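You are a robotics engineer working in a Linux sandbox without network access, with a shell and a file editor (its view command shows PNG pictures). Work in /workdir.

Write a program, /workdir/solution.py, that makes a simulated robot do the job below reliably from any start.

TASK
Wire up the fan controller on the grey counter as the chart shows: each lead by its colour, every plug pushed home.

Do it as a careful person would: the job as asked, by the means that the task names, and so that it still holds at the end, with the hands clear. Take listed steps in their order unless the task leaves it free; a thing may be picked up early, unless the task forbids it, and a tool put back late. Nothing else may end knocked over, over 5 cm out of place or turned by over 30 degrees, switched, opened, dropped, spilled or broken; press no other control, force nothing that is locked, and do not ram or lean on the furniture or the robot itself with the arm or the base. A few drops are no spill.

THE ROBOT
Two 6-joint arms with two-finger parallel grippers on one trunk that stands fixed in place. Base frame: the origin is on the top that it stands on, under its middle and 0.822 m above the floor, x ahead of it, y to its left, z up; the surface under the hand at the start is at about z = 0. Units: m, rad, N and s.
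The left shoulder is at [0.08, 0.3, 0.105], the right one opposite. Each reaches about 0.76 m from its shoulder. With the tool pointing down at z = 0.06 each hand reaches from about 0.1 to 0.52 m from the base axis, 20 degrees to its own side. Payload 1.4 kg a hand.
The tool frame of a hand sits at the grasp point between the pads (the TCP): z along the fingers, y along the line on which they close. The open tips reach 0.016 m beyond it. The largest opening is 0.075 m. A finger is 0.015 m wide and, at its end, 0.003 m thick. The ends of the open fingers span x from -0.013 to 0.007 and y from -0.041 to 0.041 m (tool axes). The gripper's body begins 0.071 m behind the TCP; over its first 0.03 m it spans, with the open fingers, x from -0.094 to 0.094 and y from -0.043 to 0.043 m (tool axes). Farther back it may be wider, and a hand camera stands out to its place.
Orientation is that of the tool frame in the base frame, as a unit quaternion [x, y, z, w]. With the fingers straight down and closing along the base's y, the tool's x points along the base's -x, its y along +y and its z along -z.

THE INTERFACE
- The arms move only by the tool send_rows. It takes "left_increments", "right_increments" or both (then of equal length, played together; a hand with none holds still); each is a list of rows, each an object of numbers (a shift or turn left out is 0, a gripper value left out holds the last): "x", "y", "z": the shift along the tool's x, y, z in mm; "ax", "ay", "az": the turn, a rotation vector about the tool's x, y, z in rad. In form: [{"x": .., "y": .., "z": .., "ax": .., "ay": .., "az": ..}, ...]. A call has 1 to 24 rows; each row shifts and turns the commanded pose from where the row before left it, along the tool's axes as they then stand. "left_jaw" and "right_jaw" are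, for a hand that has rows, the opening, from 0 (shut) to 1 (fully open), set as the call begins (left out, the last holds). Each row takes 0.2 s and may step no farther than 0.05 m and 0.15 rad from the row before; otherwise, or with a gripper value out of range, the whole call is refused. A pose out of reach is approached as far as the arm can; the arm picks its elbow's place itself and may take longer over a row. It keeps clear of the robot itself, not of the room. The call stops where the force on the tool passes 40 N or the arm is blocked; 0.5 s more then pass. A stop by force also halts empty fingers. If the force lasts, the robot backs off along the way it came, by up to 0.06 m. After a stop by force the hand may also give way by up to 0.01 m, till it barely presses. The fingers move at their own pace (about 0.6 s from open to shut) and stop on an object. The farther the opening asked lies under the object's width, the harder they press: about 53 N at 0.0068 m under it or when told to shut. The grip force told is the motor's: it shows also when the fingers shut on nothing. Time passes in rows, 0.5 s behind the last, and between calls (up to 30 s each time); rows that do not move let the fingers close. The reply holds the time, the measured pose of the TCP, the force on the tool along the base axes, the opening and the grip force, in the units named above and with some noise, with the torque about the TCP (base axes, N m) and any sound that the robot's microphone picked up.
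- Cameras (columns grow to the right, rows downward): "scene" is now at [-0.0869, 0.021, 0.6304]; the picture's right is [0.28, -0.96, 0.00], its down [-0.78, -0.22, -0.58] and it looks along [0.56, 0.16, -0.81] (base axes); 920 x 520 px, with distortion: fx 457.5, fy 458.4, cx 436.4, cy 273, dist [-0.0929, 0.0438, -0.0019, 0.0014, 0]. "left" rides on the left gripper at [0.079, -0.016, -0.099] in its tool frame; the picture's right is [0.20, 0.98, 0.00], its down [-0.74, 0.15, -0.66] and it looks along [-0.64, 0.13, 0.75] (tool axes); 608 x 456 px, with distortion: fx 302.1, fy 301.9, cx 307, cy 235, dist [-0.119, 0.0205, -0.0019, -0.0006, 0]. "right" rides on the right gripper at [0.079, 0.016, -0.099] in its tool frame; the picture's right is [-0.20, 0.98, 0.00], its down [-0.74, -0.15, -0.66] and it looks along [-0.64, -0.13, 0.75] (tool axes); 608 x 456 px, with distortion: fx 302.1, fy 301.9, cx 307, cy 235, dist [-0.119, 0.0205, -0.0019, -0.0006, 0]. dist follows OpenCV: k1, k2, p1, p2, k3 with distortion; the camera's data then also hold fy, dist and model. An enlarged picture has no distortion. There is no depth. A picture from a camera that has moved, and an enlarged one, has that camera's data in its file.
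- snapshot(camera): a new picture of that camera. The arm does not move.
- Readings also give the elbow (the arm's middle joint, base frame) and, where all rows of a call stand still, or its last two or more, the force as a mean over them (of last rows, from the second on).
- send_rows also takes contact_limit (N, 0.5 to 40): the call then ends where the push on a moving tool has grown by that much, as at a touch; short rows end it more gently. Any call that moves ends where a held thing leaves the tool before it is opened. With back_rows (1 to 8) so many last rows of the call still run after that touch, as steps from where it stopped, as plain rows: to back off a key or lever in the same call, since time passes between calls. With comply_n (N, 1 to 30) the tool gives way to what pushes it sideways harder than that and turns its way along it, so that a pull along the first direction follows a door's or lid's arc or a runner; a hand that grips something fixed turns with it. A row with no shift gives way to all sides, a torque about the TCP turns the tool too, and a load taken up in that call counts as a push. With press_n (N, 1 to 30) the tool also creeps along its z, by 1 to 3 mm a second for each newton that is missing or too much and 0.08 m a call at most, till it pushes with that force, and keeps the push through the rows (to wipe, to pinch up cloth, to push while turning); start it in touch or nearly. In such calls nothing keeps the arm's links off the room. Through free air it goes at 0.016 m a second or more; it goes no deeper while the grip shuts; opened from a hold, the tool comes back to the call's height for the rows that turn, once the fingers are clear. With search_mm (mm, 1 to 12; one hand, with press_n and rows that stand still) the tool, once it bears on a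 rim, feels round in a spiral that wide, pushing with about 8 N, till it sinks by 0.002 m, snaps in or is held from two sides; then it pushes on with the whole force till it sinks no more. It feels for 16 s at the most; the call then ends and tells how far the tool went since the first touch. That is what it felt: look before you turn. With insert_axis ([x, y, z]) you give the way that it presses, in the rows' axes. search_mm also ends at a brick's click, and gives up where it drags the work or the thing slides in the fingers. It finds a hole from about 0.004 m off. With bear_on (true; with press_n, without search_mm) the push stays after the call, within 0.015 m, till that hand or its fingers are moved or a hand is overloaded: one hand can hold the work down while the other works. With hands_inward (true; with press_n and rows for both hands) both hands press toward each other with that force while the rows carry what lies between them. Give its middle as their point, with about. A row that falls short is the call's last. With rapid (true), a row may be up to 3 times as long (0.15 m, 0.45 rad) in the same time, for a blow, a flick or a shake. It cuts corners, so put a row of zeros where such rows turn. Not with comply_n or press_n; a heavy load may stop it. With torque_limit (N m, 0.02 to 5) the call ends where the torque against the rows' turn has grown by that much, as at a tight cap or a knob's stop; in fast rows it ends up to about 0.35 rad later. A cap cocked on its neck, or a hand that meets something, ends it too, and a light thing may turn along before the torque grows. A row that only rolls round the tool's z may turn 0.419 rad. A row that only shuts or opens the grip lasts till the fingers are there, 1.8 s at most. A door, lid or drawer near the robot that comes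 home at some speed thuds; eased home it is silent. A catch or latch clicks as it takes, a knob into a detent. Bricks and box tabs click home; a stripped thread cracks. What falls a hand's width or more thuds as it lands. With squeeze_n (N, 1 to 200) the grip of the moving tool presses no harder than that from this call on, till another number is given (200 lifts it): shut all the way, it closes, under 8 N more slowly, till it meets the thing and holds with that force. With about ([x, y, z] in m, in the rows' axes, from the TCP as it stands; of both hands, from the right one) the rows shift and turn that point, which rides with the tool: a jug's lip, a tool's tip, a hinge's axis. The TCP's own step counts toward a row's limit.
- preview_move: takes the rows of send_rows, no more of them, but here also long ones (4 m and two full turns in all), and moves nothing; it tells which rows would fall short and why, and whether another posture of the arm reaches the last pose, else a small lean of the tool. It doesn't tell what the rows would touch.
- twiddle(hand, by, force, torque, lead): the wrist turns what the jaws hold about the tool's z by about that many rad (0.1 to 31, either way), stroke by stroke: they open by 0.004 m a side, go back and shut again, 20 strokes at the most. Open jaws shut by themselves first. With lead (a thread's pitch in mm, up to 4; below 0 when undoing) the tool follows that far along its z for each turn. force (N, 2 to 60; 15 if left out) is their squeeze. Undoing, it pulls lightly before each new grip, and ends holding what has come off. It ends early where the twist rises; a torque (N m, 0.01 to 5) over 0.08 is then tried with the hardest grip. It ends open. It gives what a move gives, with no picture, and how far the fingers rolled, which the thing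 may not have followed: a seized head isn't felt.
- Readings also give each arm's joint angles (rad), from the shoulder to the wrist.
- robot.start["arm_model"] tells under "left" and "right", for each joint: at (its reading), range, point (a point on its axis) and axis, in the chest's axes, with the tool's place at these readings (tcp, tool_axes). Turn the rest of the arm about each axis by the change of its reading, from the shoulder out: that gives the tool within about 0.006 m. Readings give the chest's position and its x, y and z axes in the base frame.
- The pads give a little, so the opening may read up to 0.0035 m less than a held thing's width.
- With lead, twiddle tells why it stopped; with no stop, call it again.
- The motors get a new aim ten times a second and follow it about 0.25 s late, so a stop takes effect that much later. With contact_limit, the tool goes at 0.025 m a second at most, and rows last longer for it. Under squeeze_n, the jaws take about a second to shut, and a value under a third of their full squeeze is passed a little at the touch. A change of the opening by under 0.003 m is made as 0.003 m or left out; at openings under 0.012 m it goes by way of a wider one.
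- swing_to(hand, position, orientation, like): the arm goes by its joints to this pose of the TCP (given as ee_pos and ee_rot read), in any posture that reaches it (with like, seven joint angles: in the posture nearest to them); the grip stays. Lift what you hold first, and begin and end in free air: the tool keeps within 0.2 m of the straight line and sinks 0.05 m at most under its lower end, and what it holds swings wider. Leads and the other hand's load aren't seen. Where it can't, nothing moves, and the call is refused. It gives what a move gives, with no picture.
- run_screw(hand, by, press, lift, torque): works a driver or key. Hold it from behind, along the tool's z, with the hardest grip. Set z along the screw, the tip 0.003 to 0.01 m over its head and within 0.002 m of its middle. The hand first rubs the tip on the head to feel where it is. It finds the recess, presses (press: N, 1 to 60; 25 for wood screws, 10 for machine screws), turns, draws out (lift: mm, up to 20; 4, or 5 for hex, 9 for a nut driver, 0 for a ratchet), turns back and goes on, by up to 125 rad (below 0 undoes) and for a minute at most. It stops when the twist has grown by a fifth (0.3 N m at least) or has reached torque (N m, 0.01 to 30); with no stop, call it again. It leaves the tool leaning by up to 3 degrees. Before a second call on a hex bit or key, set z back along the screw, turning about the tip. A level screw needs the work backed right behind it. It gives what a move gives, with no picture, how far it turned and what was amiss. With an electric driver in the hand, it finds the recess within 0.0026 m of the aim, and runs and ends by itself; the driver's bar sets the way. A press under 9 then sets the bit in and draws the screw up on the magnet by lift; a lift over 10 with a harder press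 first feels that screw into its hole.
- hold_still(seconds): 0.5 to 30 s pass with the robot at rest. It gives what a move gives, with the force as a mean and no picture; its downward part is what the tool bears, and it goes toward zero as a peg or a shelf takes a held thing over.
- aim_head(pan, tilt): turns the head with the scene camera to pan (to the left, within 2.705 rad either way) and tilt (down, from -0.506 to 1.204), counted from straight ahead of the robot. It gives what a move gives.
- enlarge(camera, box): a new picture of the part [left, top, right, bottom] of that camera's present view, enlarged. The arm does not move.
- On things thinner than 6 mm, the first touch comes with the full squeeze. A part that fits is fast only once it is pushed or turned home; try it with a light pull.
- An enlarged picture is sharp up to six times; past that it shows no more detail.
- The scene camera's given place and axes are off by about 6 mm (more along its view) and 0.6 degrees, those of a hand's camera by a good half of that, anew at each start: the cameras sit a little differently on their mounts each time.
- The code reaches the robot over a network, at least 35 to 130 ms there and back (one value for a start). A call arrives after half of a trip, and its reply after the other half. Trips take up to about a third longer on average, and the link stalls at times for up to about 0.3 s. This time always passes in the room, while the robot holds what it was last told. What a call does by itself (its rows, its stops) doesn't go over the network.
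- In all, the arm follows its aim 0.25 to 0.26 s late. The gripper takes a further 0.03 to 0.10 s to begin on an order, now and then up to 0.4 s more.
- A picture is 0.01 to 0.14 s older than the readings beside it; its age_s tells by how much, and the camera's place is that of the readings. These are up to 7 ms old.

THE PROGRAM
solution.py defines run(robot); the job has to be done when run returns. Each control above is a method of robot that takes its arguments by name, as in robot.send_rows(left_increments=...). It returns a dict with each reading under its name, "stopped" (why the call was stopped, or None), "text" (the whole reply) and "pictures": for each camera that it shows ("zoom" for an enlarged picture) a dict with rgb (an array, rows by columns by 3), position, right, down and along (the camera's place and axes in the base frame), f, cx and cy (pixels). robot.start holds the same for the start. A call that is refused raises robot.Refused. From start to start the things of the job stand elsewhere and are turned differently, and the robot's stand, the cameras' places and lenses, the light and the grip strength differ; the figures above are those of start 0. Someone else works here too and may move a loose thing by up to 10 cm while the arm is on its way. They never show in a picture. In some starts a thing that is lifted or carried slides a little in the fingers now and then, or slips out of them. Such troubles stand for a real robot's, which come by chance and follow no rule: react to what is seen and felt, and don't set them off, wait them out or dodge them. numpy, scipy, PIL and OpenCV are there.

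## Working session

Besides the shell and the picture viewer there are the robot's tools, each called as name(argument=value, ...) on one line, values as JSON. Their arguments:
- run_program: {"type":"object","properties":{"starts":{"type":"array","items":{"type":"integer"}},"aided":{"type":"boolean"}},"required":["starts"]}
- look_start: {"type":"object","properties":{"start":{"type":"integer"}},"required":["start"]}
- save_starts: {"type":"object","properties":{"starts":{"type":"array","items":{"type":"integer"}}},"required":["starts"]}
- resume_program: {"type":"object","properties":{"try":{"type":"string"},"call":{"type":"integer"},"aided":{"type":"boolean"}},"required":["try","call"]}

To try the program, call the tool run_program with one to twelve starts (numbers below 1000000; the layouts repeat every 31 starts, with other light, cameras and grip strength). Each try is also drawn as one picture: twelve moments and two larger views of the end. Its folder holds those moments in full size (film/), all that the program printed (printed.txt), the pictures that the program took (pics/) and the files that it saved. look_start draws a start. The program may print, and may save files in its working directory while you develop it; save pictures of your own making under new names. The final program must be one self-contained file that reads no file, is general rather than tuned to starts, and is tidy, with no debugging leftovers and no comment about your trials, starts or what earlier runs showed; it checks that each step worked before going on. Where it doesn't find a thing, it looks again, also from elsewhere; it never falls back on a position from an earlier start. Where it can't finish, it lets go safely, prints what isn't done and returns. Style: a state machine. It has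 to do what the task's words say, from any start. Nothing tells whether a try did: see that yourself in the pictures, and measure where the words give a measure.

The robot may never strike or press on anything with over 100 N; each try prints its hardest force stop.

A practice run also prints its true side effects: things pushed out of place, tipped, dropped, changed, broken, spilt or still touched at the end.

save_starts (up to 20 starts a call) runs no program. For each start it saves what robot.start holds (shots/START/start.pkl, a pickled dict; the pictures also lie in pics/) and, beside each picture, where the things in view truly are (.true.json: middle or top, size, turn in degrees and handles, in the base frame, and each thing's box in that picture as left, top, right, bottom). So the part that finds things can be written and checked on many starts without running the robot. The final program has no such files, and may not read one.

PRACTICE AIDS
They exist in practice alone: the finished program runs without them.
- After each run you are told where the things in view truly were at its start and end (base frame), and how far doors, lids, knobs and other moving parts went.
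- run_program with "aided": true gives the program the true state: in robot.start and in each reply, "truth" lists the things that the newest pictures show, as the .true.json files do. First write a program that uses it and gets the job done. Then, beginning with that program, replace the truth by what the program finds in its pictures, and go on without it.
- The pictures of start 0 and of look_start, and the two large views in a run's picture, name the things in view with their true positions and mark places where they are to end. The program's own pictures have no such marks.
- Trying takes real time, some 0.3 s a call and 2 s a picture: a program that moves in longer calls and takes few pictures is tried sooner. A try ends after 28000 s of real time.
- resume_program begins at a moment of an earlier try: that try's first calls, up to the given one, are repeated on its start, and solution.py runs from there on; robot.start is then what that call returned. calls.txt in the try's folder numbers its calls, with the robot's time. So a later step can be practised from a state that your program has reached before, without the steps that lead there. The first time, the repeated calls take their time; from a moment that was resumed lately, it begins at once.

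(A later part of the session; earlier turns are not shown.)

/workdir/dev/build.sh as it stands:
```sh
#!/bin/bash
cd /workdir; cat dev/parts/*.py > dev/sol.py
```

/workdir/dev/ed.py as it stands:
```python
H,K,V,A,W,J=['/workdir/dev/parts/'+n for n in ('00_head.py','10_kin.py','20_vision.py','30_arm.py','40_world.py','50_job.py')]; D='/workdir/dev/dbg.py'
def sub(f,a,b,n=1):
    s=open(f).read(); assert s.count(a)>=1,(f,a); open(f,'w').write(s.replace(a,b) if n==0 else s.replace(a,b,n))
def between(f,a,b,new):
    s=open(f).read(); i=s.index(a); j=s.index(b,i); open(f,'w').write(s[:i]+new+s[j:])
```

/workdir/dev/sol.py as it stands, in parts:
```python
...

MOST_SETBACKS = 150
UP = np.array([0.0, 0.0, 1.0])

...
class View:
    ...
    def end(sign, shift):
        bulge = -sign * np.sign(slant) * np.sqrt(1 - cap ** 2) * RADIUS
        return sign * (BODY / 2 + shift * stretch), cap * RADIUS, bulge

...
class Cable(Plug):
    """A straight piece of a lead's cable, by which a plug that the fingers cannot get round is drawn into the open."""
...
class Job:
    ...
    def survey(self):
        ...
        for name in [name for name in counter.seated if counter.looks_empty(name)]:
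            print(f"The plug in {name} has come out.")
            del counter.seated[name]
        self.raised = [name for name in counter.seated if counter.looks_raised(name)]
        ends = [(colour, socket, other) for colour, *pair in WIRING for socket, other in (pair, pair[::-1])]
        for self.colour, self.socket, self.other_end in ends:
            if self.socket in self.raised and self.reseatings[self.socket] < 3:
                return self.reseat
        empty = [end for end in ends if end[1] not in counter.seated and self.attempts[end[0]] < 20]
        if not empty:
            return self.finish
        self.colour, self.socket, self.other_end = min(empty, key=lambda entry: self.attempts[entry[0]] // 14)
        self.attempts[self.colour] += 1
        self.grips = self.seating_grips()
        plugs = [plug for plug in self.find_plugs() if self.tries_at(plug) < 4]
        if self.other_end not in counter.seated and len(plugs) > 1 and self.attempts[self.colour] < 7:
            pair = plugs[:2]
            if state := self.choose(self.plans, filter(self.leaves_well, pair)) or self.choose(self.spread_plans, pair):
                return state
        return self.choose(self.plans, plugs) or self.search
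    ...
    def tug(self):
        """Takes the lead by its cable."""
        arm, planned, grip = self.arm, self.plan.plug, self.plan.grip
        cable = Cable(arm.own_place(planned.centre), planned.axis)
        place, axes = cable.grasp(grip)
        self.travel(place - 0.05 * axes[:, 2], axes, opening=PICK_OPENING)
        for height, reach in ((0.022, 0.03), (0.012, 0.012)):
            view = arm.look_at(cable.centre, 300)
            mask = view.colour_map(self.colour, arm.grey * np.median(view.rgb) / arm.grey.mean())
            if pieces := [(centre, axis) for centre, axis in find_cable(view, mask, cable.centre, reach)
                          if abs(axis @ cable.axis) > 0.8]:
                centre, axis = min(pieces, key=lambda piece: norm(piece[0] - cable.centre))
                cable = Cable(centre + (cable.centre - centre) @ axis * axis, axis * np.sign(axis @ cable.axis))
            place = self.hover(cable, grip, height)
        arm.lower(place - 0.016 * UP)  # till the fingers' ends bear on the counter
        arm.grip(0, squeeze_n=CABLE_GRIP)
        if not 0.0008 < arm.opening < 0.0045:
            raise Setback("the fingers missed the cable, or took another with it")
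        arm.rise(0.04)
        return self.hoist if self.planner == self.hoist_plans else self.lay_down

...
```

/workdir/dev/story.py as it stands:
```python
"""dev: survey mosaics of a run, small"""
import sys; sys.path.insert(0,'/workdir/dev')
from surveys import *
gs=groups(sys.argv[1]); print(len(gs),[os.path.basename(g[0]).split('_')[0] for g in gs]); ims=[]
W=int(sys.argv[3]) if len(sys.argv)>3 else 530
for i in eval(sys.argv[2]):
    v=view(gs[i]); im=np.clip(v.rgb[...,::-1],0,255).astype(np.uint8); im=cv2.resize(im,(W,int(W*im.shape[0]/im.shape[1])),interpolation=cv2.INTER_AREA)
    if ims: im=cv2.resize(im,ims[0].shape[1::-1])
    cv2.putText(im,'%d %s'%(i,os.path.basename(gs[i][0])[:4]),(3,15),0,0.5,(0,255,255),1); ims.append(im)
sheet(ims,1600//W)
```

```bash
cd /workdir && cat > /tmp/e.py <<'E'
import sys; sys.path.insert(0,'dev')
from ed import *
sub(J,"for height, reach in ((0.022, 0.03), (0.012, 0.012)):","for height, reach in ((0.022, 0.04), (0.012, 0.018)):")
sub(J,"""                cable = Cable(centre + (cable.centre - centre) @ axis * axis, axis * np.sign(axis @ cable.axis))
""","""                along = np.clip((cable.centre - centre) @ axis, -0.007, 0.007)
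                cable = Cable(centre + along * axis, axis * np.sign(axis @ cable.axis))
""")
E
python /tmp/e.py; sh dev/build.sh; for r in runs/0[5-7]*; do [ -f $r/log.txt ] && awk -v r=$r '/== /{s=$5" "$6" "$7" "$8} /stopped in row/ && !/contact_limit/{print substr(r,6), $1, s, substr($0,index($0,"p ["),200)}' $r/log.txt; done | cut -c1-230 | tail -40
```

```text
059_start11 789 swing red controller POWER p [313.9  21.8  58.6] F [ 0.8 -0.3  0.4] w 0.0 ['stopped in row 4 (left hand): the held thing left the tool; the commanded pose is now the measured one']
059_start11 956 swing green controller MEAT p [396.5 214.4  66.3] F [-1.8  0.3 -0.6] w 0.0 ['stopped in row 4 (left hand): the held thing left the tool; the commanded pose is now the measured one']
059_start11 1692 swing yellow controller PIT p [400.5 236.7  67.3] F [-1.7 -0.6 -0.2] w 0.0 ['stopped in row 5 (left hand): the held thing left the tool; the commanded pose is now the measured one']
059_start113 769 swing red controller POWER p [312.6  13.4  65.7] F [-1.2  1.5  0.1] w 0.0 ['stopped in row 5 (left hand): the held thing left the tool; the commanded pose is now the measured one']
059_start113 924 swing blue controller FAN p [316.2 247.   77. ] F [ 1.1  0.1 -0.3] w 0.0 ['stopped in row 4 (left hand): the held thing left the tool; the commanded pose is now the measured one']
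059_start113 966 swing blue controller FAN p [396.5 145.1  67.3] F [-1.4  0.5 -0.6] w 0.0 ['stopped in row 5 (left hand): the held thing left the tool; the commanded pose is now the measured one']
059_start113 1217 swing red controller POWER p [309.9  16.4  70.4] F [-2.1  1.9  0. ] w 0.0 ['stopped in row 2 (left hand): the held thing left the tool; the commanded pose is now the measured one']
059_start113 1420 swing blue controller FAN p [388.2 143.9  66.1] F [-1.5  0.6  0.4] w 0.0 ['stopped in row 4 (left hand): the held thing left the tool; the commanded pose is now the measured one']
059_start113 1496 swing blue controller FAN p [312.    7.5  78.1] F [-0.6  0.1 -0.3] w 0.0 ['stopped in row 5 (left hand): the held thing left the tool; the commanded pose is now the measured one']
059_start113 1659 swing yellow controller PIT p [356.4 248.9  71.3] F [-0.2 -0.3  0.1] w 0.0 ['stopped in row 2 (left hand): the held thing left the tool; the commanded pose is now the measured one']
059_start18 942 swing green controller MEAT p [309.2 249.5  60.1] F [-0.2  0.3  0.5] w 0.0 ['stopped in row 3 (left hand): the held thing left the tool; the commanded pose is now the measured one']
059_start18 1363 swing red controller POWER p [264.9  25.5  63.7] F [ 0.3 -0.6  0.3] w 0.0 ['stopped in row 3 (left hand): the held thing left the tool; the commanded pose is now the measured one']
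059_start7 514 swing blue controller FAN p [314.5  14.1  59.5] F [-2.2  1.7  0.1] w 0.0 ['stopped in row 4 (left hand): the held thing left the tool; the commanded pose is now the measured one']
059_start7 1245 swing yellow controller PIT p [403.1 231.9  62.6] F [-0.9  0.4  0.1] w 0.0 ['stopped in row 3 (left hand): the held thing left the tool; the commanded pose is now the measured one']
059_start9 1045 swing blue controller FAN p [388.1 164.8  63.2] F [-1.1  1.   0.3] w 0.0 ['stopped in row 2 (left hand): the held thing left the tool; the commanded pose is now the measured one']
059_start9 1254 swing red controller POWER p [311.   10.   63.7] F [-0.4  1.6 -0.3] w 0.0 ['stopped in row 4 (left hand): the held thing left the tool; the commanded pose is now the measured one']
059_start9 1255 swing red controller POWER p [310.6   9.9  63.9] F [-0.1  0.1  0.7] w 0.0 ['stopped in row 1 (left hand): the held thing left the tool; the commanded pose is now the measured one']
065_start97 923 swing white controller ALARM p [325.2 347.4  77.1] F [ 0.3 -0.6 -0.7] w 0.0 ['stopped in row 4 (left hand): the held thing left the tool; the commanded pose is now the measured one']
066_start129 1629 swing orange battery LIGHT p [ 507.8 -211.8   60.5] F [0.1 0.2 0.4] w 0.0 ['stopped in row 1 (right hand): the held thing left the tool; the commanded pose is now the measured one']
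066_start135 2030 lay_down orange grill LIGHT p [422.   83.3 182.2] F [ 8.4  5.3 -4.1] w 4.9 ['stopped in row 14 (left hand): the force on the tool passed its limit at 48 N (the readings are from after the stop); the commanded pos
066_start139 714 swing green controller MEAT p [321.9 298.7  73.4] F [-1.  -0.1 -1. ] w 0.0 ['stopped in row 3 (left hand): the held thing left the tool; the commanded pose is now the measured one']
066_start139 715 swing green controller MEAT p [322.3 298.5  73.6] F [-0.6 -0.5  0. ] w 0.0 ['stopped in row 1 (left hand): the held thing left the tool; the commanded pose is now the measured one']
066_start139 787 swing green controller MEAT p [319.  291.7  80.2] F [0.9 0.2 0.8] w 0.0 ['stopped in row 2 (left hand): the held thing left the tool; the commanded pose is now the measured one']
066_start146 297 swing red controller POWER p [319.7 118.7  71.6] F [-0.7  0.6 -0.8] w 0.0 ['stopped in row 3 (left hand): the held thing left the tool; the commanded pose is now the measured one']
066_start149 1980 swing red controller POWER p [ 500.9 -106.7   63.2] F [-1.   0.1 -0.6] w 0.0 ['stopped in row 3 (right hand): the held thing left the tool; the commanded pose is now the measured one']
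067_start157 587 swing white controller ALARM p [325.8 296.   79.1] F [ 0.2 -0.2 -0.4] w 0.0 ['stopped in row 3 (left hand): the held thing left the tool; the commanded pose is now the measured one']
067_start165 620 carry white buzzer ALARM p [484.5 312.5 120.7] F [2.3 0.6 0.7] w 0.0 ['heard: thud', 'stopped in row 6 (left hand): the held thing left the tool; the commanded pose is now the measured one']
067_start167 1280 pick yellow controller PIT p [565.2 421.5 128. ] F [2.2 0.5 0.7] w 19.8 ['stopped in row 3 (left hand): the force on the tool passed its limit at 40 N (the readings are from after the stop); the commanded pose is
067_start169 627 swing blue blower FAN p [415.  164.2  68.8] F [-1.5  0.9 -0.4] w 0.0 ['stopped in row 3 (left hand): the held thing left the tool; the commanded pose is now the measured one']
067_start169 1146 swing orange battery LIGHT p [ 503.3 -219.4   71.5] F [-0.3  0.4  0. ] w 0.0 ['stopped in row 3 (right hand): the held thing left the tool; the commanded pose is now the measured one']
067_start170 923 swing white buzzer ALARM p [323.2 298.2  68.9] F [ 0.4 -0.4 -0.4] w 0.0 ['stopped in row 4 (left hand): the held thing left the tool; the commanded pose is now the measured one']
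067_start170 1840 lay_down orange battery LIGHT p [471.8 220.3  99.8] F [ 4.2  7.2 -1.5] w 11.5 ['stopped in row 9 (left hand): the force on the tool passed its limit at 53 N (the readings are from after the stop); the commanded p
067_start173 222 swing red controller POWER p [346.9  18.6  72.2] F [-0.6 -0.2  0. ] w 0.0 ['stopped in row 3 (right hand): the held thing left the tool; the commanded pose is now the measured one']
067_start173 1920 push yellow controller PIT p [277.  231.   67.5] F [-5.4  0.2 16.8] w 10.1 ['heard: snap', 'stopped in row 3 (left hand): the force on the tool passed its limit at 40 N (the readings are from after the stop); the
067_start181 1401 tug yellow hub PIT p [209.2 276.5  26.8] F [ 1.2 -0.1  6.3] w 0.0 ['stopped in row 2 (left hand): the held thing left the tool; the commanded pose is now the measured one']
069_start187 478 confirm blue blower FAN p [514.7  63.9  77.1] F [-2.1  0.1  7.7] w 10.1 ['stopped in row 2 (left hand): the force on the tool passed its limit at 40 N (the readings are from after the stop); the commanded pose is 
069_start195 807 swing white buzzer ALARM p [390.4 252.1  74.3] F [ 1.  -1.1  0. ] w 0.0 ['stopped in row 1 (left hand): the held thing left the tool; the commanded pose is now the measured one']
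069_start201 615 swing white controller ALARM p [321.8 298.8  77.4] F [ 1.  -0.6 -0.4] w 0.0 ['stopped in row 4 (left hand): the held thing left the tool; the commanded pose is now the measured one']
069_start205 975 confirm white buzzer ALARM p [511.  197.4  81.8] F [ 0.6 -0.2  6.7] w 10.1 ['stopped in row 2 (left hand): the force on the tool passed its limit at 40 N (the readings are from after the stop); the commanded pose 
069_start215 2043 swing yellow hub PIT p [507.  397.8  77.9] F [-0.4  0.1 -0.5] w 0.0 ['stopped in row 3 (left hand): the held thing left the tool; the commanded pose is now the measured one']
```

```bash
cd /workdir && python dev/story.py 075_start264 "range(15,30)" | cut -c1-400
```

```text
37 ['017', '033', '077', '117', '156', '160', '199', '307', '345', '452', '488', '616', '651', '739', '778', '899', '940', '995', '1011', '1028', '1044', '1061', '1085', '1110', '1225', '1266', '1347', '1429', '1534', '1647', '1696', '1739', '1821', '1865', '1983', '2030', '2124']
```

View /workdir/view/m0.png

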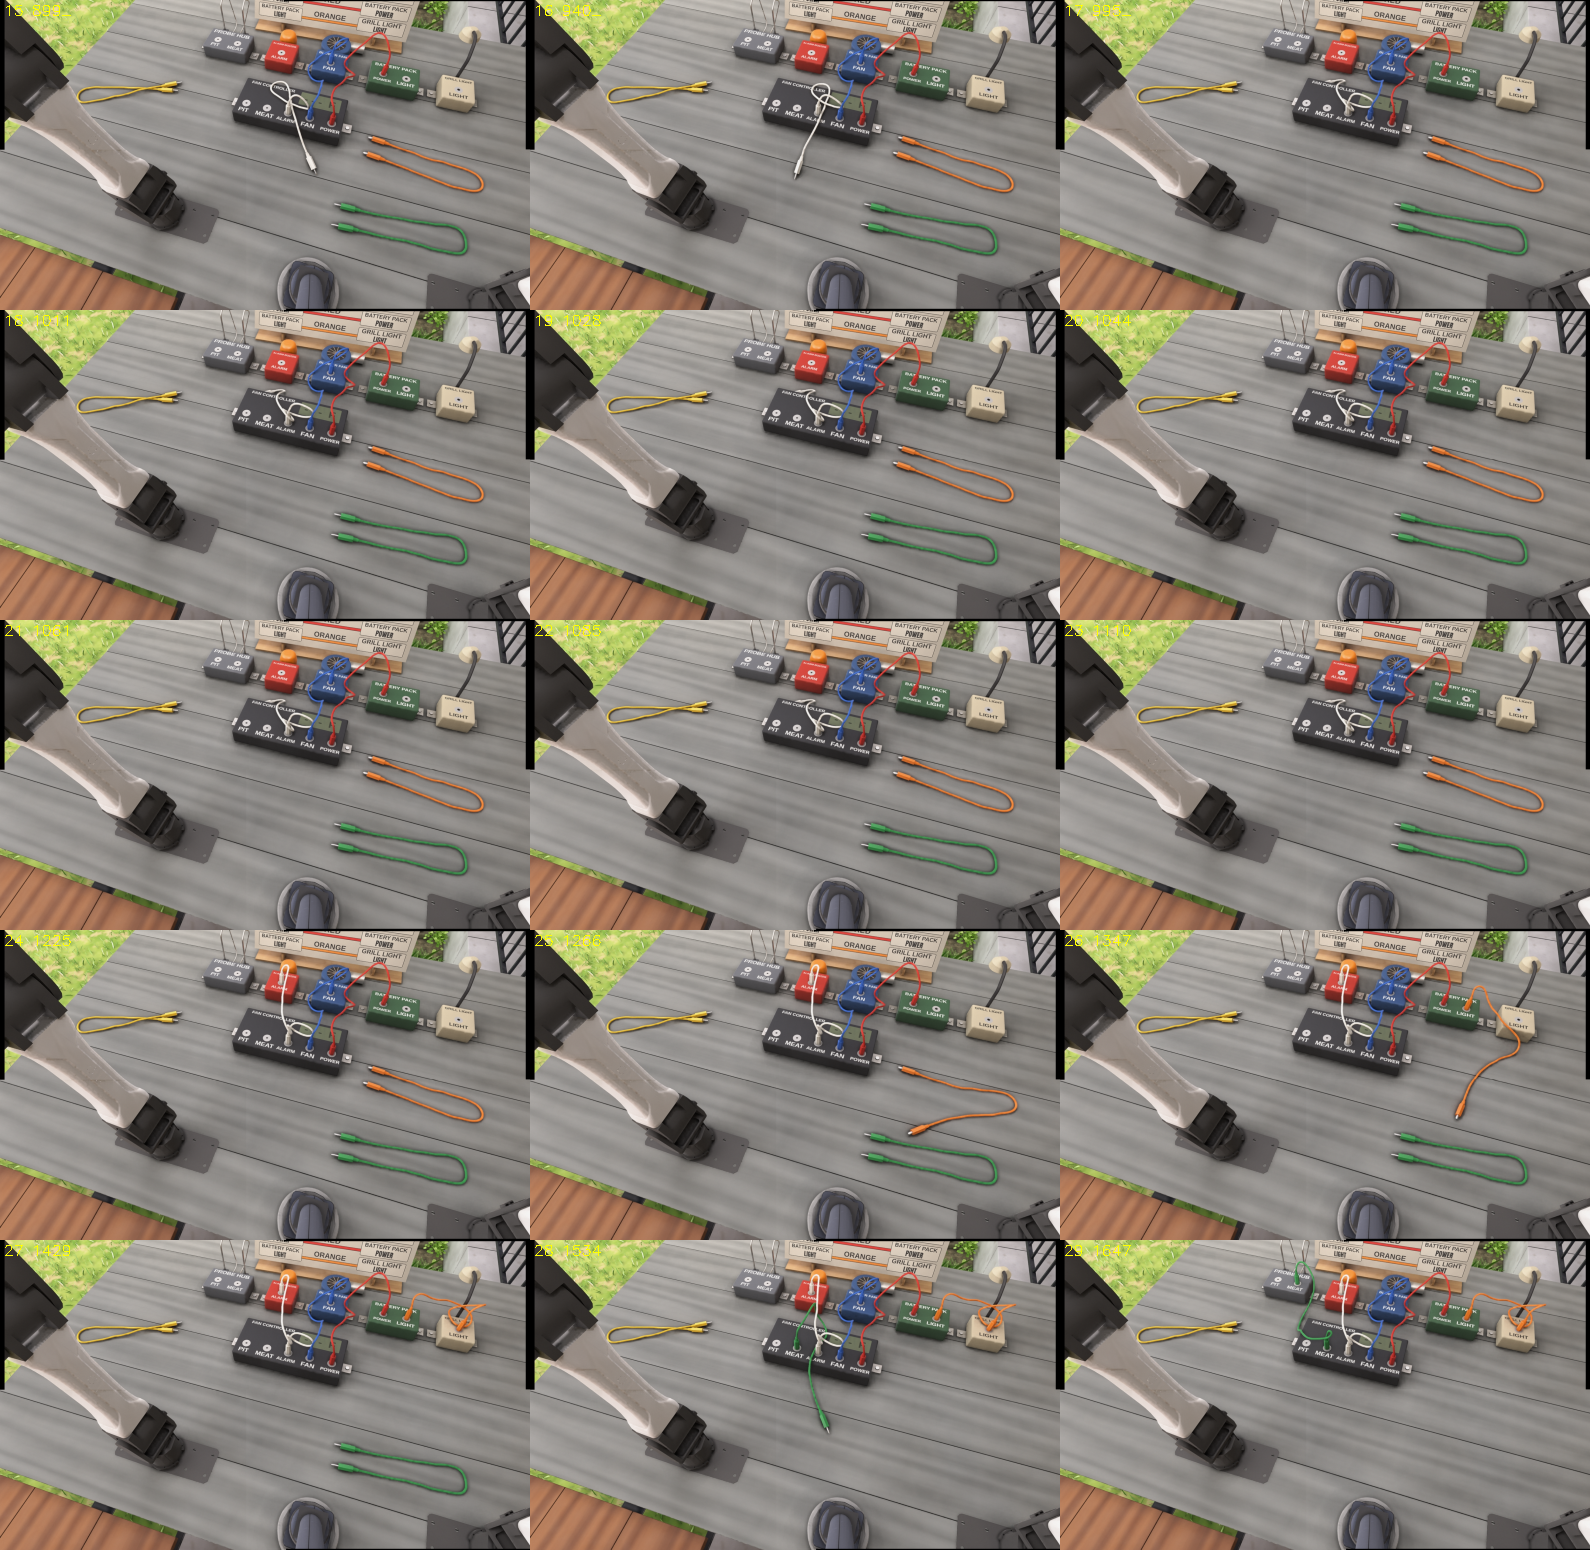

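```bash
cd /workdir && cat > /tmp/e.py <<'E'
import sys; sys.path.insert(0,'dev')
from ed import *
sub(J,"self.attempts[end[0]] < 20]","self.attempts[end[0]] < MOST_ATTEMPTS]")
sub(J,"self.attempts[entry[0]] // 14)","self.attempts[entry[0]] // (MOST_ATTEMPTS // 2))")
sub(H,"MOST_SETBACKS = 150\n","MOST_ATTEMPTS, MOST_SETBACKS = 28, 150  # at one lead, which waits for the others after half of them; in all\n")
E
python /tmp/e.py; sed -i 's/^MOST_ATTEMPTS, MOST_SETBACKS = .*/MOST_ATTEMPTS = 28  # at one lead; after half of them the other leads go first\nMOST_SETBACKS = 150/' dev/parts/00_head.py; sh dev/build.sh; cp dev/sol.py solution.py; python -c "import solution; print('ok')"; awk 'length>125{print FNR": "length}' solution.py; diff dev/solution_075.py solution.py; rm -rf dev/parts_077 __pycache__; cp -r dev/parts dev/parts_077; cp solution.py dev/solution_077.py; df -h /workdir | tail -1
```

```text
ok
1693: 128
90a91
> MOST_ATTEMPTS = 28  # at one lead; after half of them the other leads go first
1689c1690
<         empty = [end for end in ends if end[1] not in counter.seated and self.attempts[end[0]] < 20]
---
>         empty = [end for end in ends if end[1] not in counter.seated and self.attempts[end[0]] < MOST_ATTEMPTS]
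1692c1693
<         self.colour, self.socket, self.other_end = min(empty, key=lambda entry: self.attempts[entry[0]] // 14)
---
>         self.colour, self.socket, self.other_end = min(empty, key=lambda entry: self.attempts[entry[0]] // (MOST_ATTEMPTS // 2))
1706c1707
<             if self.hoistings[self.colour] < 3 and self.counter.covered(self.colour, colours[index + 1:]):
---
>             if self.hoistings[self.colour] < 6 and self.counter.covered(self.colour, colours[index + 1:]):
1798c1799
<         for height, reach in ((0.022, 0.03), (0.012, 0.012)):
---
>         for height, reach in ((0.022, 0.04), (0.012, 0.018)):
1804c1805,1806
<                 cable = Cable(centre + (cable.centre - centre) @ axis * axis, axis * np.sign(axis @ cable.axis))
---
>                 along = np.clip((cable.centre - centre) @ axis, -0.007, 0.007)
>                 cable = Cable(centre + along * axis, axis * np.sign(axis @ cable.axis))
1806c1808
<         arm.lower(place - 0.004 * UP)
---
>         arm.lower(place - 0.016 * UP)  # till the fingers' ends bear on the counter
1815a1818
>         self.hoistings[self.colour] += 1  # a hoist counts double, a missed grip single
/dev/vda        252G   38G   44G  47% /
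```

run_program(starts=[267,268,269,270,271,272,274,275,276,277])

```text
start 267: the program ran to its end; ended at 2095 s after 1716 calls; force stops 0; side effects: none; picture: runs/077_start267/film.png
truly, at the start (base frame, m): yellow lead middle [0.416, 0.456, 0.002]; yellow plug middle [0.399, 0.324, 0.006], turned -178.0 degrees; yellow plug middle [0.443, 0.325, 0.006], turned 2.0 degrees; green lead middle [0.198, -0.171, 0.002]; green plug middle [0.134, -0.054, 0.006], turned -161.0 degrees; green plug middle [0.175, -0.039, 0.006], turned 19.0 degrees; white lead middle [0.446, -0.173, 0.002]; white plug middle [0.395, -0.053, 0.006], turned -161.0 degrees; white plug middle [0.436, -0.039, 0.006], turned 20.0 degrees; blue lead middle [0.286, 0.491, 0.002]; blue plug middle [0.26, 0.363, 0.006], turned 159.0 degrees; red lead middle [0.254, 0.104, 0.002]; red plug middle [0.227, -0.024, 0.006], turned 178.0 degrees; red plug middle [0.271, -0.026, 0.006], turned 143.0 degrees; orange lead middle [0.292, -0.255, 0.002]; orange plug middle [0.319, -0.127, 0.006], turned 159.0 degrees
truly, at the end (base frame, m): yellow lead middle [0.466, 0.281, 0.071]; yellow plug middle [0.52, 0.378, 0.052], turned 112.0 degrees; yellow plug middle [0.337, 0.23, 0.052], turned -169.0 degrees; green lead middle [0.48, 0.23, 0.085]; green plug middle [0.52, 0.322, 0.052], turned 161.0 degrees; green plug middle [0.337, 0.18, 0.052], turned -10.0 degrees; white lead middle [0.446, 0.177, 0.066]; white plug middle [0.337, 0.13, 0.052], turned -33.0 degrees; white plug middle [0.52, 0.2, 0.052], turned -34.0 degrees; blue lead middle [0.461, 0.081, 0.056]; blue plug middle [0.52, 0.07, 0.054], turned 121.0 degrees; blue plug middle [0.337, 0.08, 0.054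], turned 120.0 degrees; red lead middle [0.46, 0.033, 0.082]; red plug middle [0.52, -0.062, 0.054], turned 141.0 degrees; red plug middle [0.337, 0.03, 0.054], turned -153.0 degrees; orange lead middle [0.568, -0.188, 0.07]
All twelve plugs are home.

start 268: the program ran to its end; ended at 4249 s after 2879 calls; force stops 0; side effects: white lead a is still touched; white lead b is still touched; picture: runs/077_start268/film.png
truly, at the start (base frame, m): yellow lead middle [0.369, 0.461, 0.002]; yellow plug middle [0.355, 0.329, 0.006], turned -177.0 degrees; yellow plug middle [0.399, 0.331, 0.006], turned 3.0 degrees; green lead middle [0.269, -0.175, 0.002]; green plug middle [0.227, -0.048, 0.006], turned -171.0 degrees; green plug middle [0.27, -0.041, 0.006], turned 9.0 degrees; white lead middle [0.446, -0.166, 0.002]; white plug middle [0.403, -0.04, 0.006], turned -171.0 degrees; white plug middle [0.447, -0.033, 0.006], turned 9.0 degrees; blue lead middle [0.197, 0.326, 0.002]; blue plug middle [0.119, 0.22, 0.006], turned 153.0 degrees; blue plug middle [0.158, 0.2, 0.006], turned 153.0 degrees; red lead middle [0.188, 0.195, 0.002]; red plug middle [0.155, 0.068, 0.006], turned -155.0 degrees; red plug middle [0.195, 0.087, 0.006], turned -155.0 degrees; orange lead middle [0.345, -0.218, 0.002]
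truly, at the end (base frame, m): yellow lead middle [0.405, 0.417, 0.002]; yellow plug middle [0.368, 0.289, 0.006], turned 178.0 degrees; yellow plug middle [0.437, 0.282, 0.006], turned -178.0 degrees; green lead middle [0.306, 0.088, 0.053]; green plug middle [0.337, 0.18, 0.052], turned 83.0 degrees; green plug middle [0.146, 0.122, 0.006], turned -119.0 degrees; white lead middle [0.104, 0.723, 0.188]; white plug middle [0.108, 0.66, 0.215], turned -1.0 degrees; blue lead middle [0.436, 0.006, 0.058]; blue plug middle [0.519, 0.07, 0.054], turned 115.0 degrees; blue plug middle [0.337, 0.08, 0.054], turned 126.0 degrees; red lead middle [0.432, 0.016, 0.065]; red plug middle [0.52, -0.062, 0.054], turned -175.0 degrees; red plug middle [0.336, 0.031, 0.055], turned 152.0 degrees; orange lead middle [0.539, -0.194, 0.063]; orange plug middle [0.519, -0.24, 0.054], turned 30.0 degrees
s
yellow lead, controller PIT: the plug is not where it was
yellow lead, controller PIT: the plug is not where it was
yellow lead, controller PIT: the plug is not where it was
yellow lead, controller PIT: the plug is not where it was
yellow lead, controller PIT: the plug is not where it was
yellow lead, controller PIT: the plug is not where it was
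yellow lead, controller PIT: the plug is not where it was
yellow lead, controller PIT: the plug is not where it was
yellow lead, controller PIT: the plug is not where it was
white lead, controller ALARM: the plug is not where the hand can take it
white lead, controller ALARM: the plug is not where it was
white lead, controller ALARM: the plug is not where the hand can take it
white lead, controller ALARM: the plug is not where it was
white lead, controller ALARM: the plug is not where the hand can take it
white lead, controller ALARM: the hand cannot get to the lead
white lead, controller ALARM: the fingers missed the plug
green lead, hub MEAT: the plug is not where it was
green lead, hub MEAT: the plug is not where it was
green lead, hub MEAT: the plug is not where it was
green lead, hub MEAT: the plug is not where it was
green lead, hub MEAT: the plug is not where it was
green lead, hub MEAT: the plug is not where it was
green lead, hub MEAT: the plug is not where it was
green lead, hub MEAT: the plug is not where it was
green lead, hub MEAT: the plug is not where it was
green lead, hub MEAT: the plug is not where it was
green lead, hub MEAT: the plug is not where it was
green lead, hub MEAT: the plug is not where it was
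yellow lead, controller PIT: the plug is not where it was
yellow lead, controller PIT: the plug is not where it was
yellow lead, controller PIT: the plug is not where it was
yellow lead, controller PIT: the plug is not where it was
yellow lead, controller PIT: the plug is not where it was
yellow lead, controller PIT: the plug is not where it was
yellow lead, controller PIT: the plug is not where it was
yellow lead, controller PIT: the plug is not where it was
yellow lead, controller PIT: the plug is not where it was
yellow lead, controller PIT: the plug is not where it was
yellow lead, controller PIT: the plug is not where it was
yellow lead, controller PIT: the plug is not where it was
yellow lead, controller PIT: the plug is not where it was
yellow lead, controller PIT: the plug is not where it was
Not done: no plug is home in controller PIT, controller ALARM, hub PIT, hub MEAT, buzzer ALARM

start 269: the program ran to its end; ended at 2019 s after 1646 calls; force stops 0; side effects: none; picture: runs/077_start269/film.png
truly, at the start (base frame, m): yellow lead middle [0.358, 0.497, 0.002]; yellow plug middle [0.317, 0.37, 0.006], turned 172.0 degrees; yellow plug middle [0.361, 0.364, 0.006], turned -9.0 degrees; green lead middle [0.227, -0.172, 0.002]; green plug middle [0.204, -0.041, 0.006], turned -180.0 degrees; green plug middle [0.248, -0.04, 0.006], turned 0.0 degrees; white lead middle [0.383, -0.185, 0.002]; white plug middle [0.404, -0.052, 0.006], turned 160.0 degrees; white plug middle [0.445, -0.069, 0.006], turned -20.0 degrees; blue lead middle [0.232, 0.412, 0.002]; blue plug middle [0.16, 0.303, 0.006], turned 156.0 degrees; blue plug middle [0.2, 0.285, 0.006], turned 156.0 degrees; red lead middle [0.24, 0.265, 0.002]; red plug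 middle [0.227, 0.132, 0.006], turned -154.0 degrees; red plug middle [0.266, 0.151, 0.006], turned -154.0 degrees; orange lead middle [0.31, -0.196, 0.002]
truly, at the end (base frame, m): yellow lead middle [0.451, 0.306, 0.06]; yellow plug middle [0.52, 0.378, 0.052], turned 157.0 degrees; yellow plug middle [0.337, 0.23, 0.052], turned -173.0 degrees; green lead middle [0.425, 0.259, 0.056]; green plug middle [0.52, 0.322, 0.052], turned 23.0 degrees; green plug middle [0.337, 0.18, 0.052], turned -49.0 degrees; white lead middle [0.406, 0.19, 0.068]; white plug middle [0.337, 0.13, 0.052], turned -27.0 degrees; white plug middle [0.52, 0.2, 0.052], turned -83.0 degrees; blue lead middle [0.458, 0.086, 0.058]; blue plug middle [0.52, 0.07, 0.054], turned 118.0 degrees; blue plug middle [0.337, 0.08, 0.054], turned 161.0 degrees; red lead middle [0.463, 0.017, 0.099]; red plug middle [0.519, -0.062, 0.054], turned 140.0 degrees; red plug middle [0.337, 0.031, 0.054], turned -132.0 degrees; orange lead middle [0.508, -0.161, 0.059]
yellow lead, hub PIT: the plug cannot be stood up in the fingers
yellow lead, hub PIT: the plug cannot be stood up in the fingers
All twelve plugs are home.

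start 270: the program ran to its end; ended at 3560 s after 2798 calls; force stops 0; side effects: none; picture: runs/077_start270/film.png
truly, at the start (base frame, m): yellow lead middle [0.45, 0.6, 0.002]; yellow plug middle [0.39, 0.481, 0.006], turned 163.0 degrees; yellow plug middle [0.432, 0.468, 0.006], turned -17.0 degrees; green lead middle [0.132, -0.05, 0.002]; green plug middle [0.123, 0.083, 0.006], turned 174.0 degrees; green plug middle [0.167, 0.078, 0.006], turned -6.0 degrees; white lead middle [0.434, -0.131, 0.002]; white plug middle [0.395, -0.004, 0.006], turned -172.0 degrees; white plug middle [0.438, 0.002, 0.006], turned 8.0 degrees; blue lead middle [0.178, 0.532, 0.002]; blue plug middle [0.218, 0.407, 0.006], turned 130.0 degrees; blue plug middle [0.257, 0.427, 0.006], turned -153.0 degrees; red lead middle [0.203, 0.328, 0.005]; red plug middle [0.197, 0.252, 0.006], turned -157.0 degrees; red plug middle [0.24, 0.249, 0.006], turned -4.0 degrees; orange lead middle [0.326, -0.116, 0.002]
truly, at the end (base frame, m): yellow lead middle [0.461, 0.416, 0.061]; yellow plug middle [0.52, 0.478, 0.052], turned 156.0 degrees; yellow plug middle [0.337, 0.33, 0.052], turned -129.0 degrees; green lead middle [0.447, 0.32, 0.071]; green plug middle [0.52, 0.422, 0.052], turned -63.0 degrees; green plug middle [0.337, 0.28, 0.052], turned -26.0 degrees; white lead middle [0.419, 0.251, 0.055]; white plug middle [0.337, 0.23, 0.052], turned 1.0 degrees; white plug middle [0.52, 0.3, 0.052], turned 145.0 degrees; blue lead middle [0.461, 0.11, 0.073]; blue plug middle [0.337, 0.18, 0.054], turned 177.0 degrees; blue plug middle [0.52, 0.17, 0.054], turned -51.0 degrees; red lead middle [0.421, 0.098, 0.076]; red plug middle [0.52, 0.038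, 0.054], turned 17.0 degrees; red plug middle [0.337, 0.13, 0.055], turned -99.0 degrees; orange lead middle [0.535, -0.073, 0.053]
red lead, controller POWER: the fingers do not get down round the plug
red lead, controller POWER: the plug cannot be stood up in the fingers
red lead, controller POWER: the plug cannot be stood up in the fingers
red lead, controller POWER: the fingers do not get down round the plug
red lead, controller POWER: the fingers missed the plug
red lead, controller POWER: the plug cannot be stood up in the fingers
red lead, controller POWER: the plug has left the fingers
red lead, controller POWER: the plug sits badly in the fingers
red lead, controller POWER: the plug cannot be stood up in the fingers
white lead, controller ALARM: the fingers do not get down round the plug
white lead, controller ALARM: the fingers do not get down round the plug
orange lead, battery LIGHT: the place is out of reach
orange lead, battery LIGHT: the socket is out of reach with this grip
green lead, hub MEAT: the fingers do not get down round the plug
The plug in controller FAN stands high.
All twelve plugs are home.

start 271: the program ran to its end; ended at 3498 s after 2686 calls; force stops 0; side effects: none; picture: runs/077_start271/film.png
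truly, at the start (base frame, m): yellow lead middle [0.349, 0.552, 0.002]; yellow plug middle [0.339, 0.419, 0.006], turned -175.0 degrees; yellow plug middle [0.383, 0.423, 0.006], turned 5.0 degrees; green lead middle [0.197, -0.203, 0.003]; green plug middle [0.166, -0.073, 0.006], turned 6.0 degrees; green plug middle [0.207, -0.072, 0.006], turned 5.0 degrees; white lead middle [0.403, -0.182, 0.002]; white plug middle [0.369, -0.053, 0.006], turned -175.0 degrees; white plug middle [0.413, -0.049, 0.006], turned 5.0 degrees; blue lead middle [0.132, 0.482, 0.002]; red lead middle [0.187, 0.217, 0.002]; red plug middle [0.148, 0.092, 0.006], turned 173.0 degrees; red plug middle [0.192, 0.086, 0.006], turned 137.0 degrees; orange lead middle [0.244, -0.215, 0.003]; orange plug middle [0.257, -0.087, 0.006], turned 166.0 degrees; orange plug middle [0.293, -0.093, 0.006], turned 166.0 degrees
truly, at the end (base frame, m): yellow lead middle [0.412, 0.359, 0.056]; yellow plug middle [0.47, 0.428, 0.052], turned 178.0 degrees; yellow plug middle [0.287, 0.28, 0.052], turned -173.0 degrees; green lead middle [0.401, 0.312, 0.071]; green plug middle [0.469, 0.372, 0.052], turned 171.0 degrees; green plug middle [0.287, 0.23, 0.052], turned -3.0 degrees; white lead middle [0.356, 0.158, 0.079]; white plug middle [0.287, 0.18, 0.052], turned -51.0 degrees; white plug middle [0.469, 0.25, 0.052], turned -37.0 degrees; blue lead middle [0.352, 0.104, 0.098]; blue plug middle [0.288, 0.13, 0.056], turned 122.0 degrees; blue plug middle [0.47, 0.119, 0.055], turned 91.0 degrees; red lead middle [0.415, 0.068, 0.065]; red plug middle [0.47, -0.012, 0.054], turned 56.0 degrees; red plug middle [0.287, 0.08, 0.054], turned -102.0 degrees; orange lead middle [0.464, -0.066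, 0.072]
blue lead, blower FAN: the fingers do not get down round the plug
blue lead, blower FAN: the fingers missed the cable, or took another with it
blue lead, blower FAN: the fingers do not get down round the plug
blue lead, blower FAN: the fingers missed the cable, or took another with it
blue lead, blower FAN: the fingers do not get down round the plug
blue lead, blower FAN: the fingers missed the cable, or took another with it
blue lead, blower FAN: the fingers do not get down round the plug
blue lead, blower FAN: the fingers missed the cable, or took another with it
blue lead, blower FAN: the fingers do not get down round the plug
blue lead, blower FAN: the fingers do not get down round the plug
blue lead, blower FAN: the fingers do not get down round the plug
blue lead, blower FAN: the hand cannot get to the lead
white lead, controller ALARM: the fingers do not get down round the plug
white lead, controller ALARM: the plug is not where the hand can take it
white lead, controller ALARM: the hand cannot get to the lead
white lead, controller ALARM: the fingers missed the plug
white lead, buzzer ALARM: the hand cannot get to the lead
orange lead, battery LIGHT: the plug is not where it was
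blue lead, blower FAN: the fingers do not get down round the plug
blue lead, blower FAN: the fingers do not get down round the plug
blue lead, blower FAN: the fingers do not get down round the plug
blue lead, blower FAN: the fingers do not get down round the plug
blue lead, blower FAN: the hand cannot get to the lead
blue lead, blower FAN: the plug is not where the hand can take it
All twelve plugs are home.

start 272: the program ran to its end; ended at 2072 s after 1712 calls; force stops 0; side effects: none; picture: runs/077_start272/film.png
truly, at the start (base frame, m): yellow lead middle [0.334, 0.484, 0.002]; yellow plug middle [0.319, 0.351, 0.006], turned -177.0 degrees; yellow plug middle [0.363, 0.353, 0.006], turned 3.0 degrees; green lead middle [0.073, -0.063, 0.002]; green plug middle [0.133, 0.056, 0.006], turned 144.0 degrees; green plug middle [0.168, 0.029, 0.006], turned -37.0 degrees; white lead middle [0.441, -0.188, 0.002]; white plug middle [0.415, -0.06, 0.006], turned -172.0 degrees; white plug middle [0.459, -0.054, 0.006], turned 8.0 degrees; blue lead middle [0.166, 0.416, 0.002]; blue plug middle [0.204, 0.29, 0.006], turned -154.0 degrees; blue plug middle [0.243, 0.31, 0.006], turned -154.0 degrees; red lead middle [0.191, 0.208, 0.002]; red plug middle [0.224, 0.081, 0.006], turned -156.0 degrees; red plug middle [0.264, 0.099, 0.006], turned -163.0 degrees; orange lead middle [0.23, -0.185, 0.002]
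truly, at the end (base frame, m): yellow lead middle [0.479, 0.307, 0.089]; yellow plug middle [0.52, 0.378, 0.052], turned 156.0 degrees; yellow plug middle [0.337, 0.23, 0.052], turned -170.0 degrees; green lead middle [0.407, 0.263, 0.059]; green plug middle [0.52, 0.322, 0.052], turned -64.0 degrees; green plug middle [0.337, 0.18, 0.052], turned 32.0 degrees; white lead middle [0.405, 0.166, 0.061]; white plug middle [0.52, 0.2, 0.052], turned 8.0 degrees; white plug middle [0.337, 0.13, 0.052], turned 0.0 degrees; blue lead middle [0.465, 0.026, 0.093]; blue plug middle [0.52, 0.07, 0.055], turned 120.0 degrees; blue plug middle [0.337, 0.08, 0.054], turned 131.0 degrees; red lead middle [0.456, 0.018, 0.068]; red plug middle [0.52, -0.062, 0.054], turned 94.0 degrees; red plug middle [0.337, 0.03, 0.054], turned -109.0 degrees; orange lead middle [0.49, -0.183, 0.063]
All twelve plugs are home.

start 274: the program ran to its end; ended at 2873 s after 2332 calls; force stops 1, the hardest at 40 N; side effects: none; picture: runs/077_start274/film.png
truly, at the start (base frame, m): yellow lead middle [0.365, 0.467, 0.002]; yellow plug middle [0.335, 0.337, 0.006], turned 177.0 degrees; yellow plug middle [0.379, 0.334, 0.006], turned -4.0 degrees; green lead middle [0.168, -0.209, 0.004]; green plug middle [0.108, -0.083, 0.006], turned 14.0 degrees; green plug middle [0.155, -0.083, 0.006], turned 18.0 degrees; white lead middle [0.329, -0.179, 0.002]; white plug middle [0.36, -0.049, 0.006], turned 157.0 degrees; white plug middle [0.401, -0.067, 0.006], turned -23.0 degrees; blue lead middle [0.18, 0.438, 0.002]; blue plug middle [0.177, 0.307, 0.006], turned 176.0 degrees; blue plug middle [0.221, 0.313, 0.006], turned 12.0 degrees; red lead middle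 [0.174, 0.214, 0.002]; red plug middle [0.093, 0.111, 0.006], turned 158.0 degrees; red plug middle [0.134, 0.094, 0.006], turned 157.0 degrees; orange lead middle [0.214, -0.197, 0.002]
truly, at the end (base frame, m): yellow lead middle [0.389, 0.319, 0.074]; yellow plug middle [0.47, 0.378, 0.052], turned 158.0 degrees; yellow plug middle [0.287, 0.23, 0.052], turned -130.0 degrees; green lead middle [0.42, 0.227, 0.076]; green plug middle [0.47, 0.322, 0.052], turned -106.0 degrees; green plug middle [0.287, 0.18, 0.053], turned -32.0 degrees; white lead middle [0.381, 0.206, 0.081]; white plug middle [0.47, 0.2, 0.052], turned 101.0 degrees; white plug middle [0.287, 0.13, 0.053], turned -25.0 degrees; blue lead middle [0.403, 0.02, 0.069]; blue plug middle [0.469, 0.07, 0.054], turned 128.0 degrees; blue plug middle [0.287, 0.08, 0.054], turned 143.0 degrees; red lead middle [0.38, -0.067, 0.06]; red plug middle [0.47, -0.062, 0.054], turned 92.0 degrees; red plug middle [0.287, 0.03, 0.054], turned -145.0 degrees; orange lead middle [0.471, -0.193, 0.055]
blue lead, blower FAN: the fingers do not get down round the plug
green lead, hub MEAT: the plug has left the fingers
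The plug in controller ALARM stands high.
white lead, controller ALARM: the fingers missed the plug
green lead, hub MEAT: the plug has left the fingers
green lead, hub MEAT: the fingers do not get down round the plug
green lead, hub MEAT: the fingers missed the cable, or took another with it
yellow lead, controller PIT: the plug is not where it was
yellow lead, controller PIT: the plug is not where it was
yellow lead, controller PIT: the plug is not where it was
yellow lead, controller PIT: the plug is not where it was
yellow lead, hub PIT: the fingers missed the cable, or took another with it
yellow lead, hub PIT: the fingers do not get down round the plug
yellow lead, hub PIT: the fingers missed the cable, or took another with it
yellow lead, hub PIT: the plug is not where it was
yellow lead, hub PIT: the plug is not where it was
All twelve plugs are home.

start 275: the program ran to its end; ended at 2205 s after 1740 calls; force stops 0; side effects: none; picture: runs/077_start275/film.png
truly, at the start (base frame, m): yellow lead middle [0.43, 0.498, 0.002]; yellow plug middle [0.35, 0.392, 0.006], turned 153.0 degrees; yellow plug middle [0.389, 0.371, 0.006], turned -28.0 degrees; green lead middle [0.206, -0.221, 0.003]; green plug middle [0.173, -0.092, 0.006], turned -176.0 degrees; green plug middle [0.216, -0.089, 0.006], turned -36.0 degrees; white lead middle [0.434, -0.223, 0.002]; white plug middle [0.405, -0.093, 0.006], turned -177.0 degrees; white plug middle [0.448, -0.091, 0.006], turned 3.0 degrees; blue lead middle [0.249, 0.445, 0.002]; blue plug middle [0.262, 0.315, 0.006], turned 15.0 degrees; blue plug middle [0.304, 0.326, 0.006], turned -165.0 degrees; red lead middle [0.237, 0.264, 0.002]; red plug middle [0.208, 0.149, 0.006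], turned 156.0 degrees; red plug middle [0.248, 0.131, 0.006], turned 155.0 degrees; orange lead middle [0.242, -0.173, 0.004]
truly, at the end (base frame, m): yellow lead middle [0.483, 0.264, 0.084]; yellow plug middle [0.52, 0.378, 0.052], turned 154.0 degrees; yellow plug middle [0.337, 0.23, 0.052], turned -172.0 degrees; green lead middle [0.458, 0.232, 0.054]; green plug middle [0.52, 0.322, 0.052], turned -156.0 degrees; green plug middle [0.337, 0.18, 0.052], turned 43.0 degrees; white lead middle [0.445, 0.18, 0.063]; white plug middle [0.337, 0.13, 0.052], turned -1.0 degrees; white plug middle [0.52, 0.2, 0.052], turned 53.0 degrees; blue lead middle [0.444, 0.083, 0.055]; blue plug middle [0.52, 0.07, 0.054], turned 162.0 degrees; blue plug middle [0.338, 0.08, 0.055], turned 164.0 degrees; red lead middle [0.46, -0.002, 0.067]; red plug middle [0.337, 0.03, 0.054], turned 123.0 degrees; red plug middle [0.52, -0.062, 0.054], turned -83.0 degrees; orange lead middle [0.562, -0.148, 0.103]
white lead, buzzer ALARM: the fingers do not get down round the plug
All twelve plugs are home.

start 276: the program ran to its end; ended at 2034 s after 1659 calls; force stops 0; side effects: none; picture: runs/077_start276/film.png
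truly, at the start (base frame, m): yellow lead middle [0.375, 0.616, 0.002]; yellow plug middle [0.37, 0.483, 0.006], turned -173.0 degrees; yellow plug middle [0.413, 0.489, 0.006], turned 7.0 degrees; green lead middle [0.123, -0.078, 0.002]; green plug middle [0.169, 0.046, 0.006], turned 150.0 degrees; green plug middle [0.207, 0.024, 0.006], turned -30.0 degrees; white lead middle [0.446, -0.107, 0.002]; white plug middle [0.402, 0.016, 0.006], turned -164.0 degrees; white plug middle [0.444, 0.028, 0.006], turned 16.0 degrees; blue lead middle [0.244, 0.551, 0.002]; blue plug middle [0.233, 0.42, 0.006], turned -175.0 degrees; blue plug middle [0.276, 0.424, 0.006], turned -175.0 degrees; red lead middle [0.236, 0.275, 0.002]; red plug middle [0.149, 0.176, 0.006], turned 148.0 degrees; red plug middle [0.187, 0.153, 0.006], turned 113.0 degrees; orange lead middle [0.309, -0.09, 0.002]
truly, at the end (base frame, m): yellow lead middle [0.475, 0.413, 0.086]; yellow plug middle [0.52, 0.478, 0.052], turned 166.0 degrees; yellow plug middle [0.337, 0.33, 0.052], turned -153.0 degrees; green lead middle [0.408, 0.366, 0.055]; green plug middle [0.519, 0.422, 0.052], turned -154.0 degrees; green plug middle [0.337, 0.28, 0.052], turned -29.0 degrees; white lead middle [0.403, 0.25, 0.074]; white plug middle [0.337, 0.23, 0.052], turned -37.0 degrees; white plug middle [0.52, 0.3, 0.052], turned -82.0 degrees; blue lead middle [0.467, 0.173, 0.066]; blue plug middle [0.52, 0.17, 0.054], turned 118.0 degrees; blue plug middle [0.337, 0.18, 0.054], turned 178.0 degrees; red lead middle [0.466, 0.095, 0.068]; red plug middle [0.519, 0.038, 0.054], turned -43.0 degrees; red plug middle [0.337, 0.13, 0.054], turned -128.0 degrees; orange lead middle [0.51, -0.101, 0.07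]
The plug in controller MEAT stands high.
The plug in controller MEAT stands high.
The plug in controller MEAT stands high.
All twelve plugs are home.

start 277: the program ran to its end; ended at 2102 s after 1766 calls; force stops 0; side effects: none; picture: runs/077_start277/film.png
truly, at the start (base frame, m): yellow lead middle [0.413, 0.51, 0.002]; yellow plug middle [0.358, 0.389, 0.006], turned 165.0 degrees; yellow plug middle [0.4, 0.377, 0.006], turned -15.0 degrees; green lead middle [0.19, -0.16, 0.002]; green plug middle [0.227, -0.031, 0.006], turned 155.0 degrees; green plug middle [0.266, -0.05, 0.006], turned -26.0 degrees; white lead middle [0.452, -0.204, 0.002]; white plug middle [0.414, -0.08, 0.006], turned -167.0 degrees; white plug middle [0.456, -0.069, 0.006], turned 13.0 degrees; blue lead middle [0.178, 0.46, 0.002]; blue plug middle [0.184, 0.329, 0.006], turned -168.0 degrees; blue plug middle [0.227, 0.339, 0.006], turned -168.0 degrees; red lead middle [0.26, 0.275, 0.002]; red plug middle [0.188, 0.166, 0.006], turned 156.0 degrees; red plug middle [0.228, 0.148, 0.006], turned 149.0 degrees; orange lead middle [0.329, -0.211, 0.002]
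truly, at the end (base frame, m): yellow lead middle [0.479, 0.302, 0.088]; yellow plug middle [0.52, 0.378, 0.052], turned 157.0 degrees; yellow plug middle [0.337, 0.23, 0.052], turned -169.0 degrees; green lead middle [0.398, 0.253, 0.056]; green plug middle [0.52, 0.322, 0.052], turned 28.0 degrees; green plug middle [0.337, 0.179, 0.052], turned -47.0 degrees; white lead middle [0.423, 0.203, 0.063]; white plug middle [0.337, 0.131, 0.053], turned 14.0 degrees; white plug middle [0.52, 0.2, 0.052], turned -169.0 degrees; blue lead middle [0.44, 0.006, 0.071]; blue plug middle [0.52, 0.07, 0.054], turned 120.0 degrees; blue plug middle [0.337, 0.08, 0.054], turned 135.0 degrees; red lead middle [0.469, 0.009, 0.096]; red plug middle [0.519, -0.062, 0.054], turned 138.0 degrees; red plug middle [0.337, 0.03, 0.054], turned -110.0 degrees; orange lead middle [0.532, -0.194, 0.062]
white lead, controller ALARM: the fingers do not get down round the plug
white lead, controller ALARM: the fingers do not get down round the plug
green lead, hub MEAT: the plug is not properly in the fingers
green lead, hub MEAT: the plug has left the fingers
All twelve plugs are home.
```

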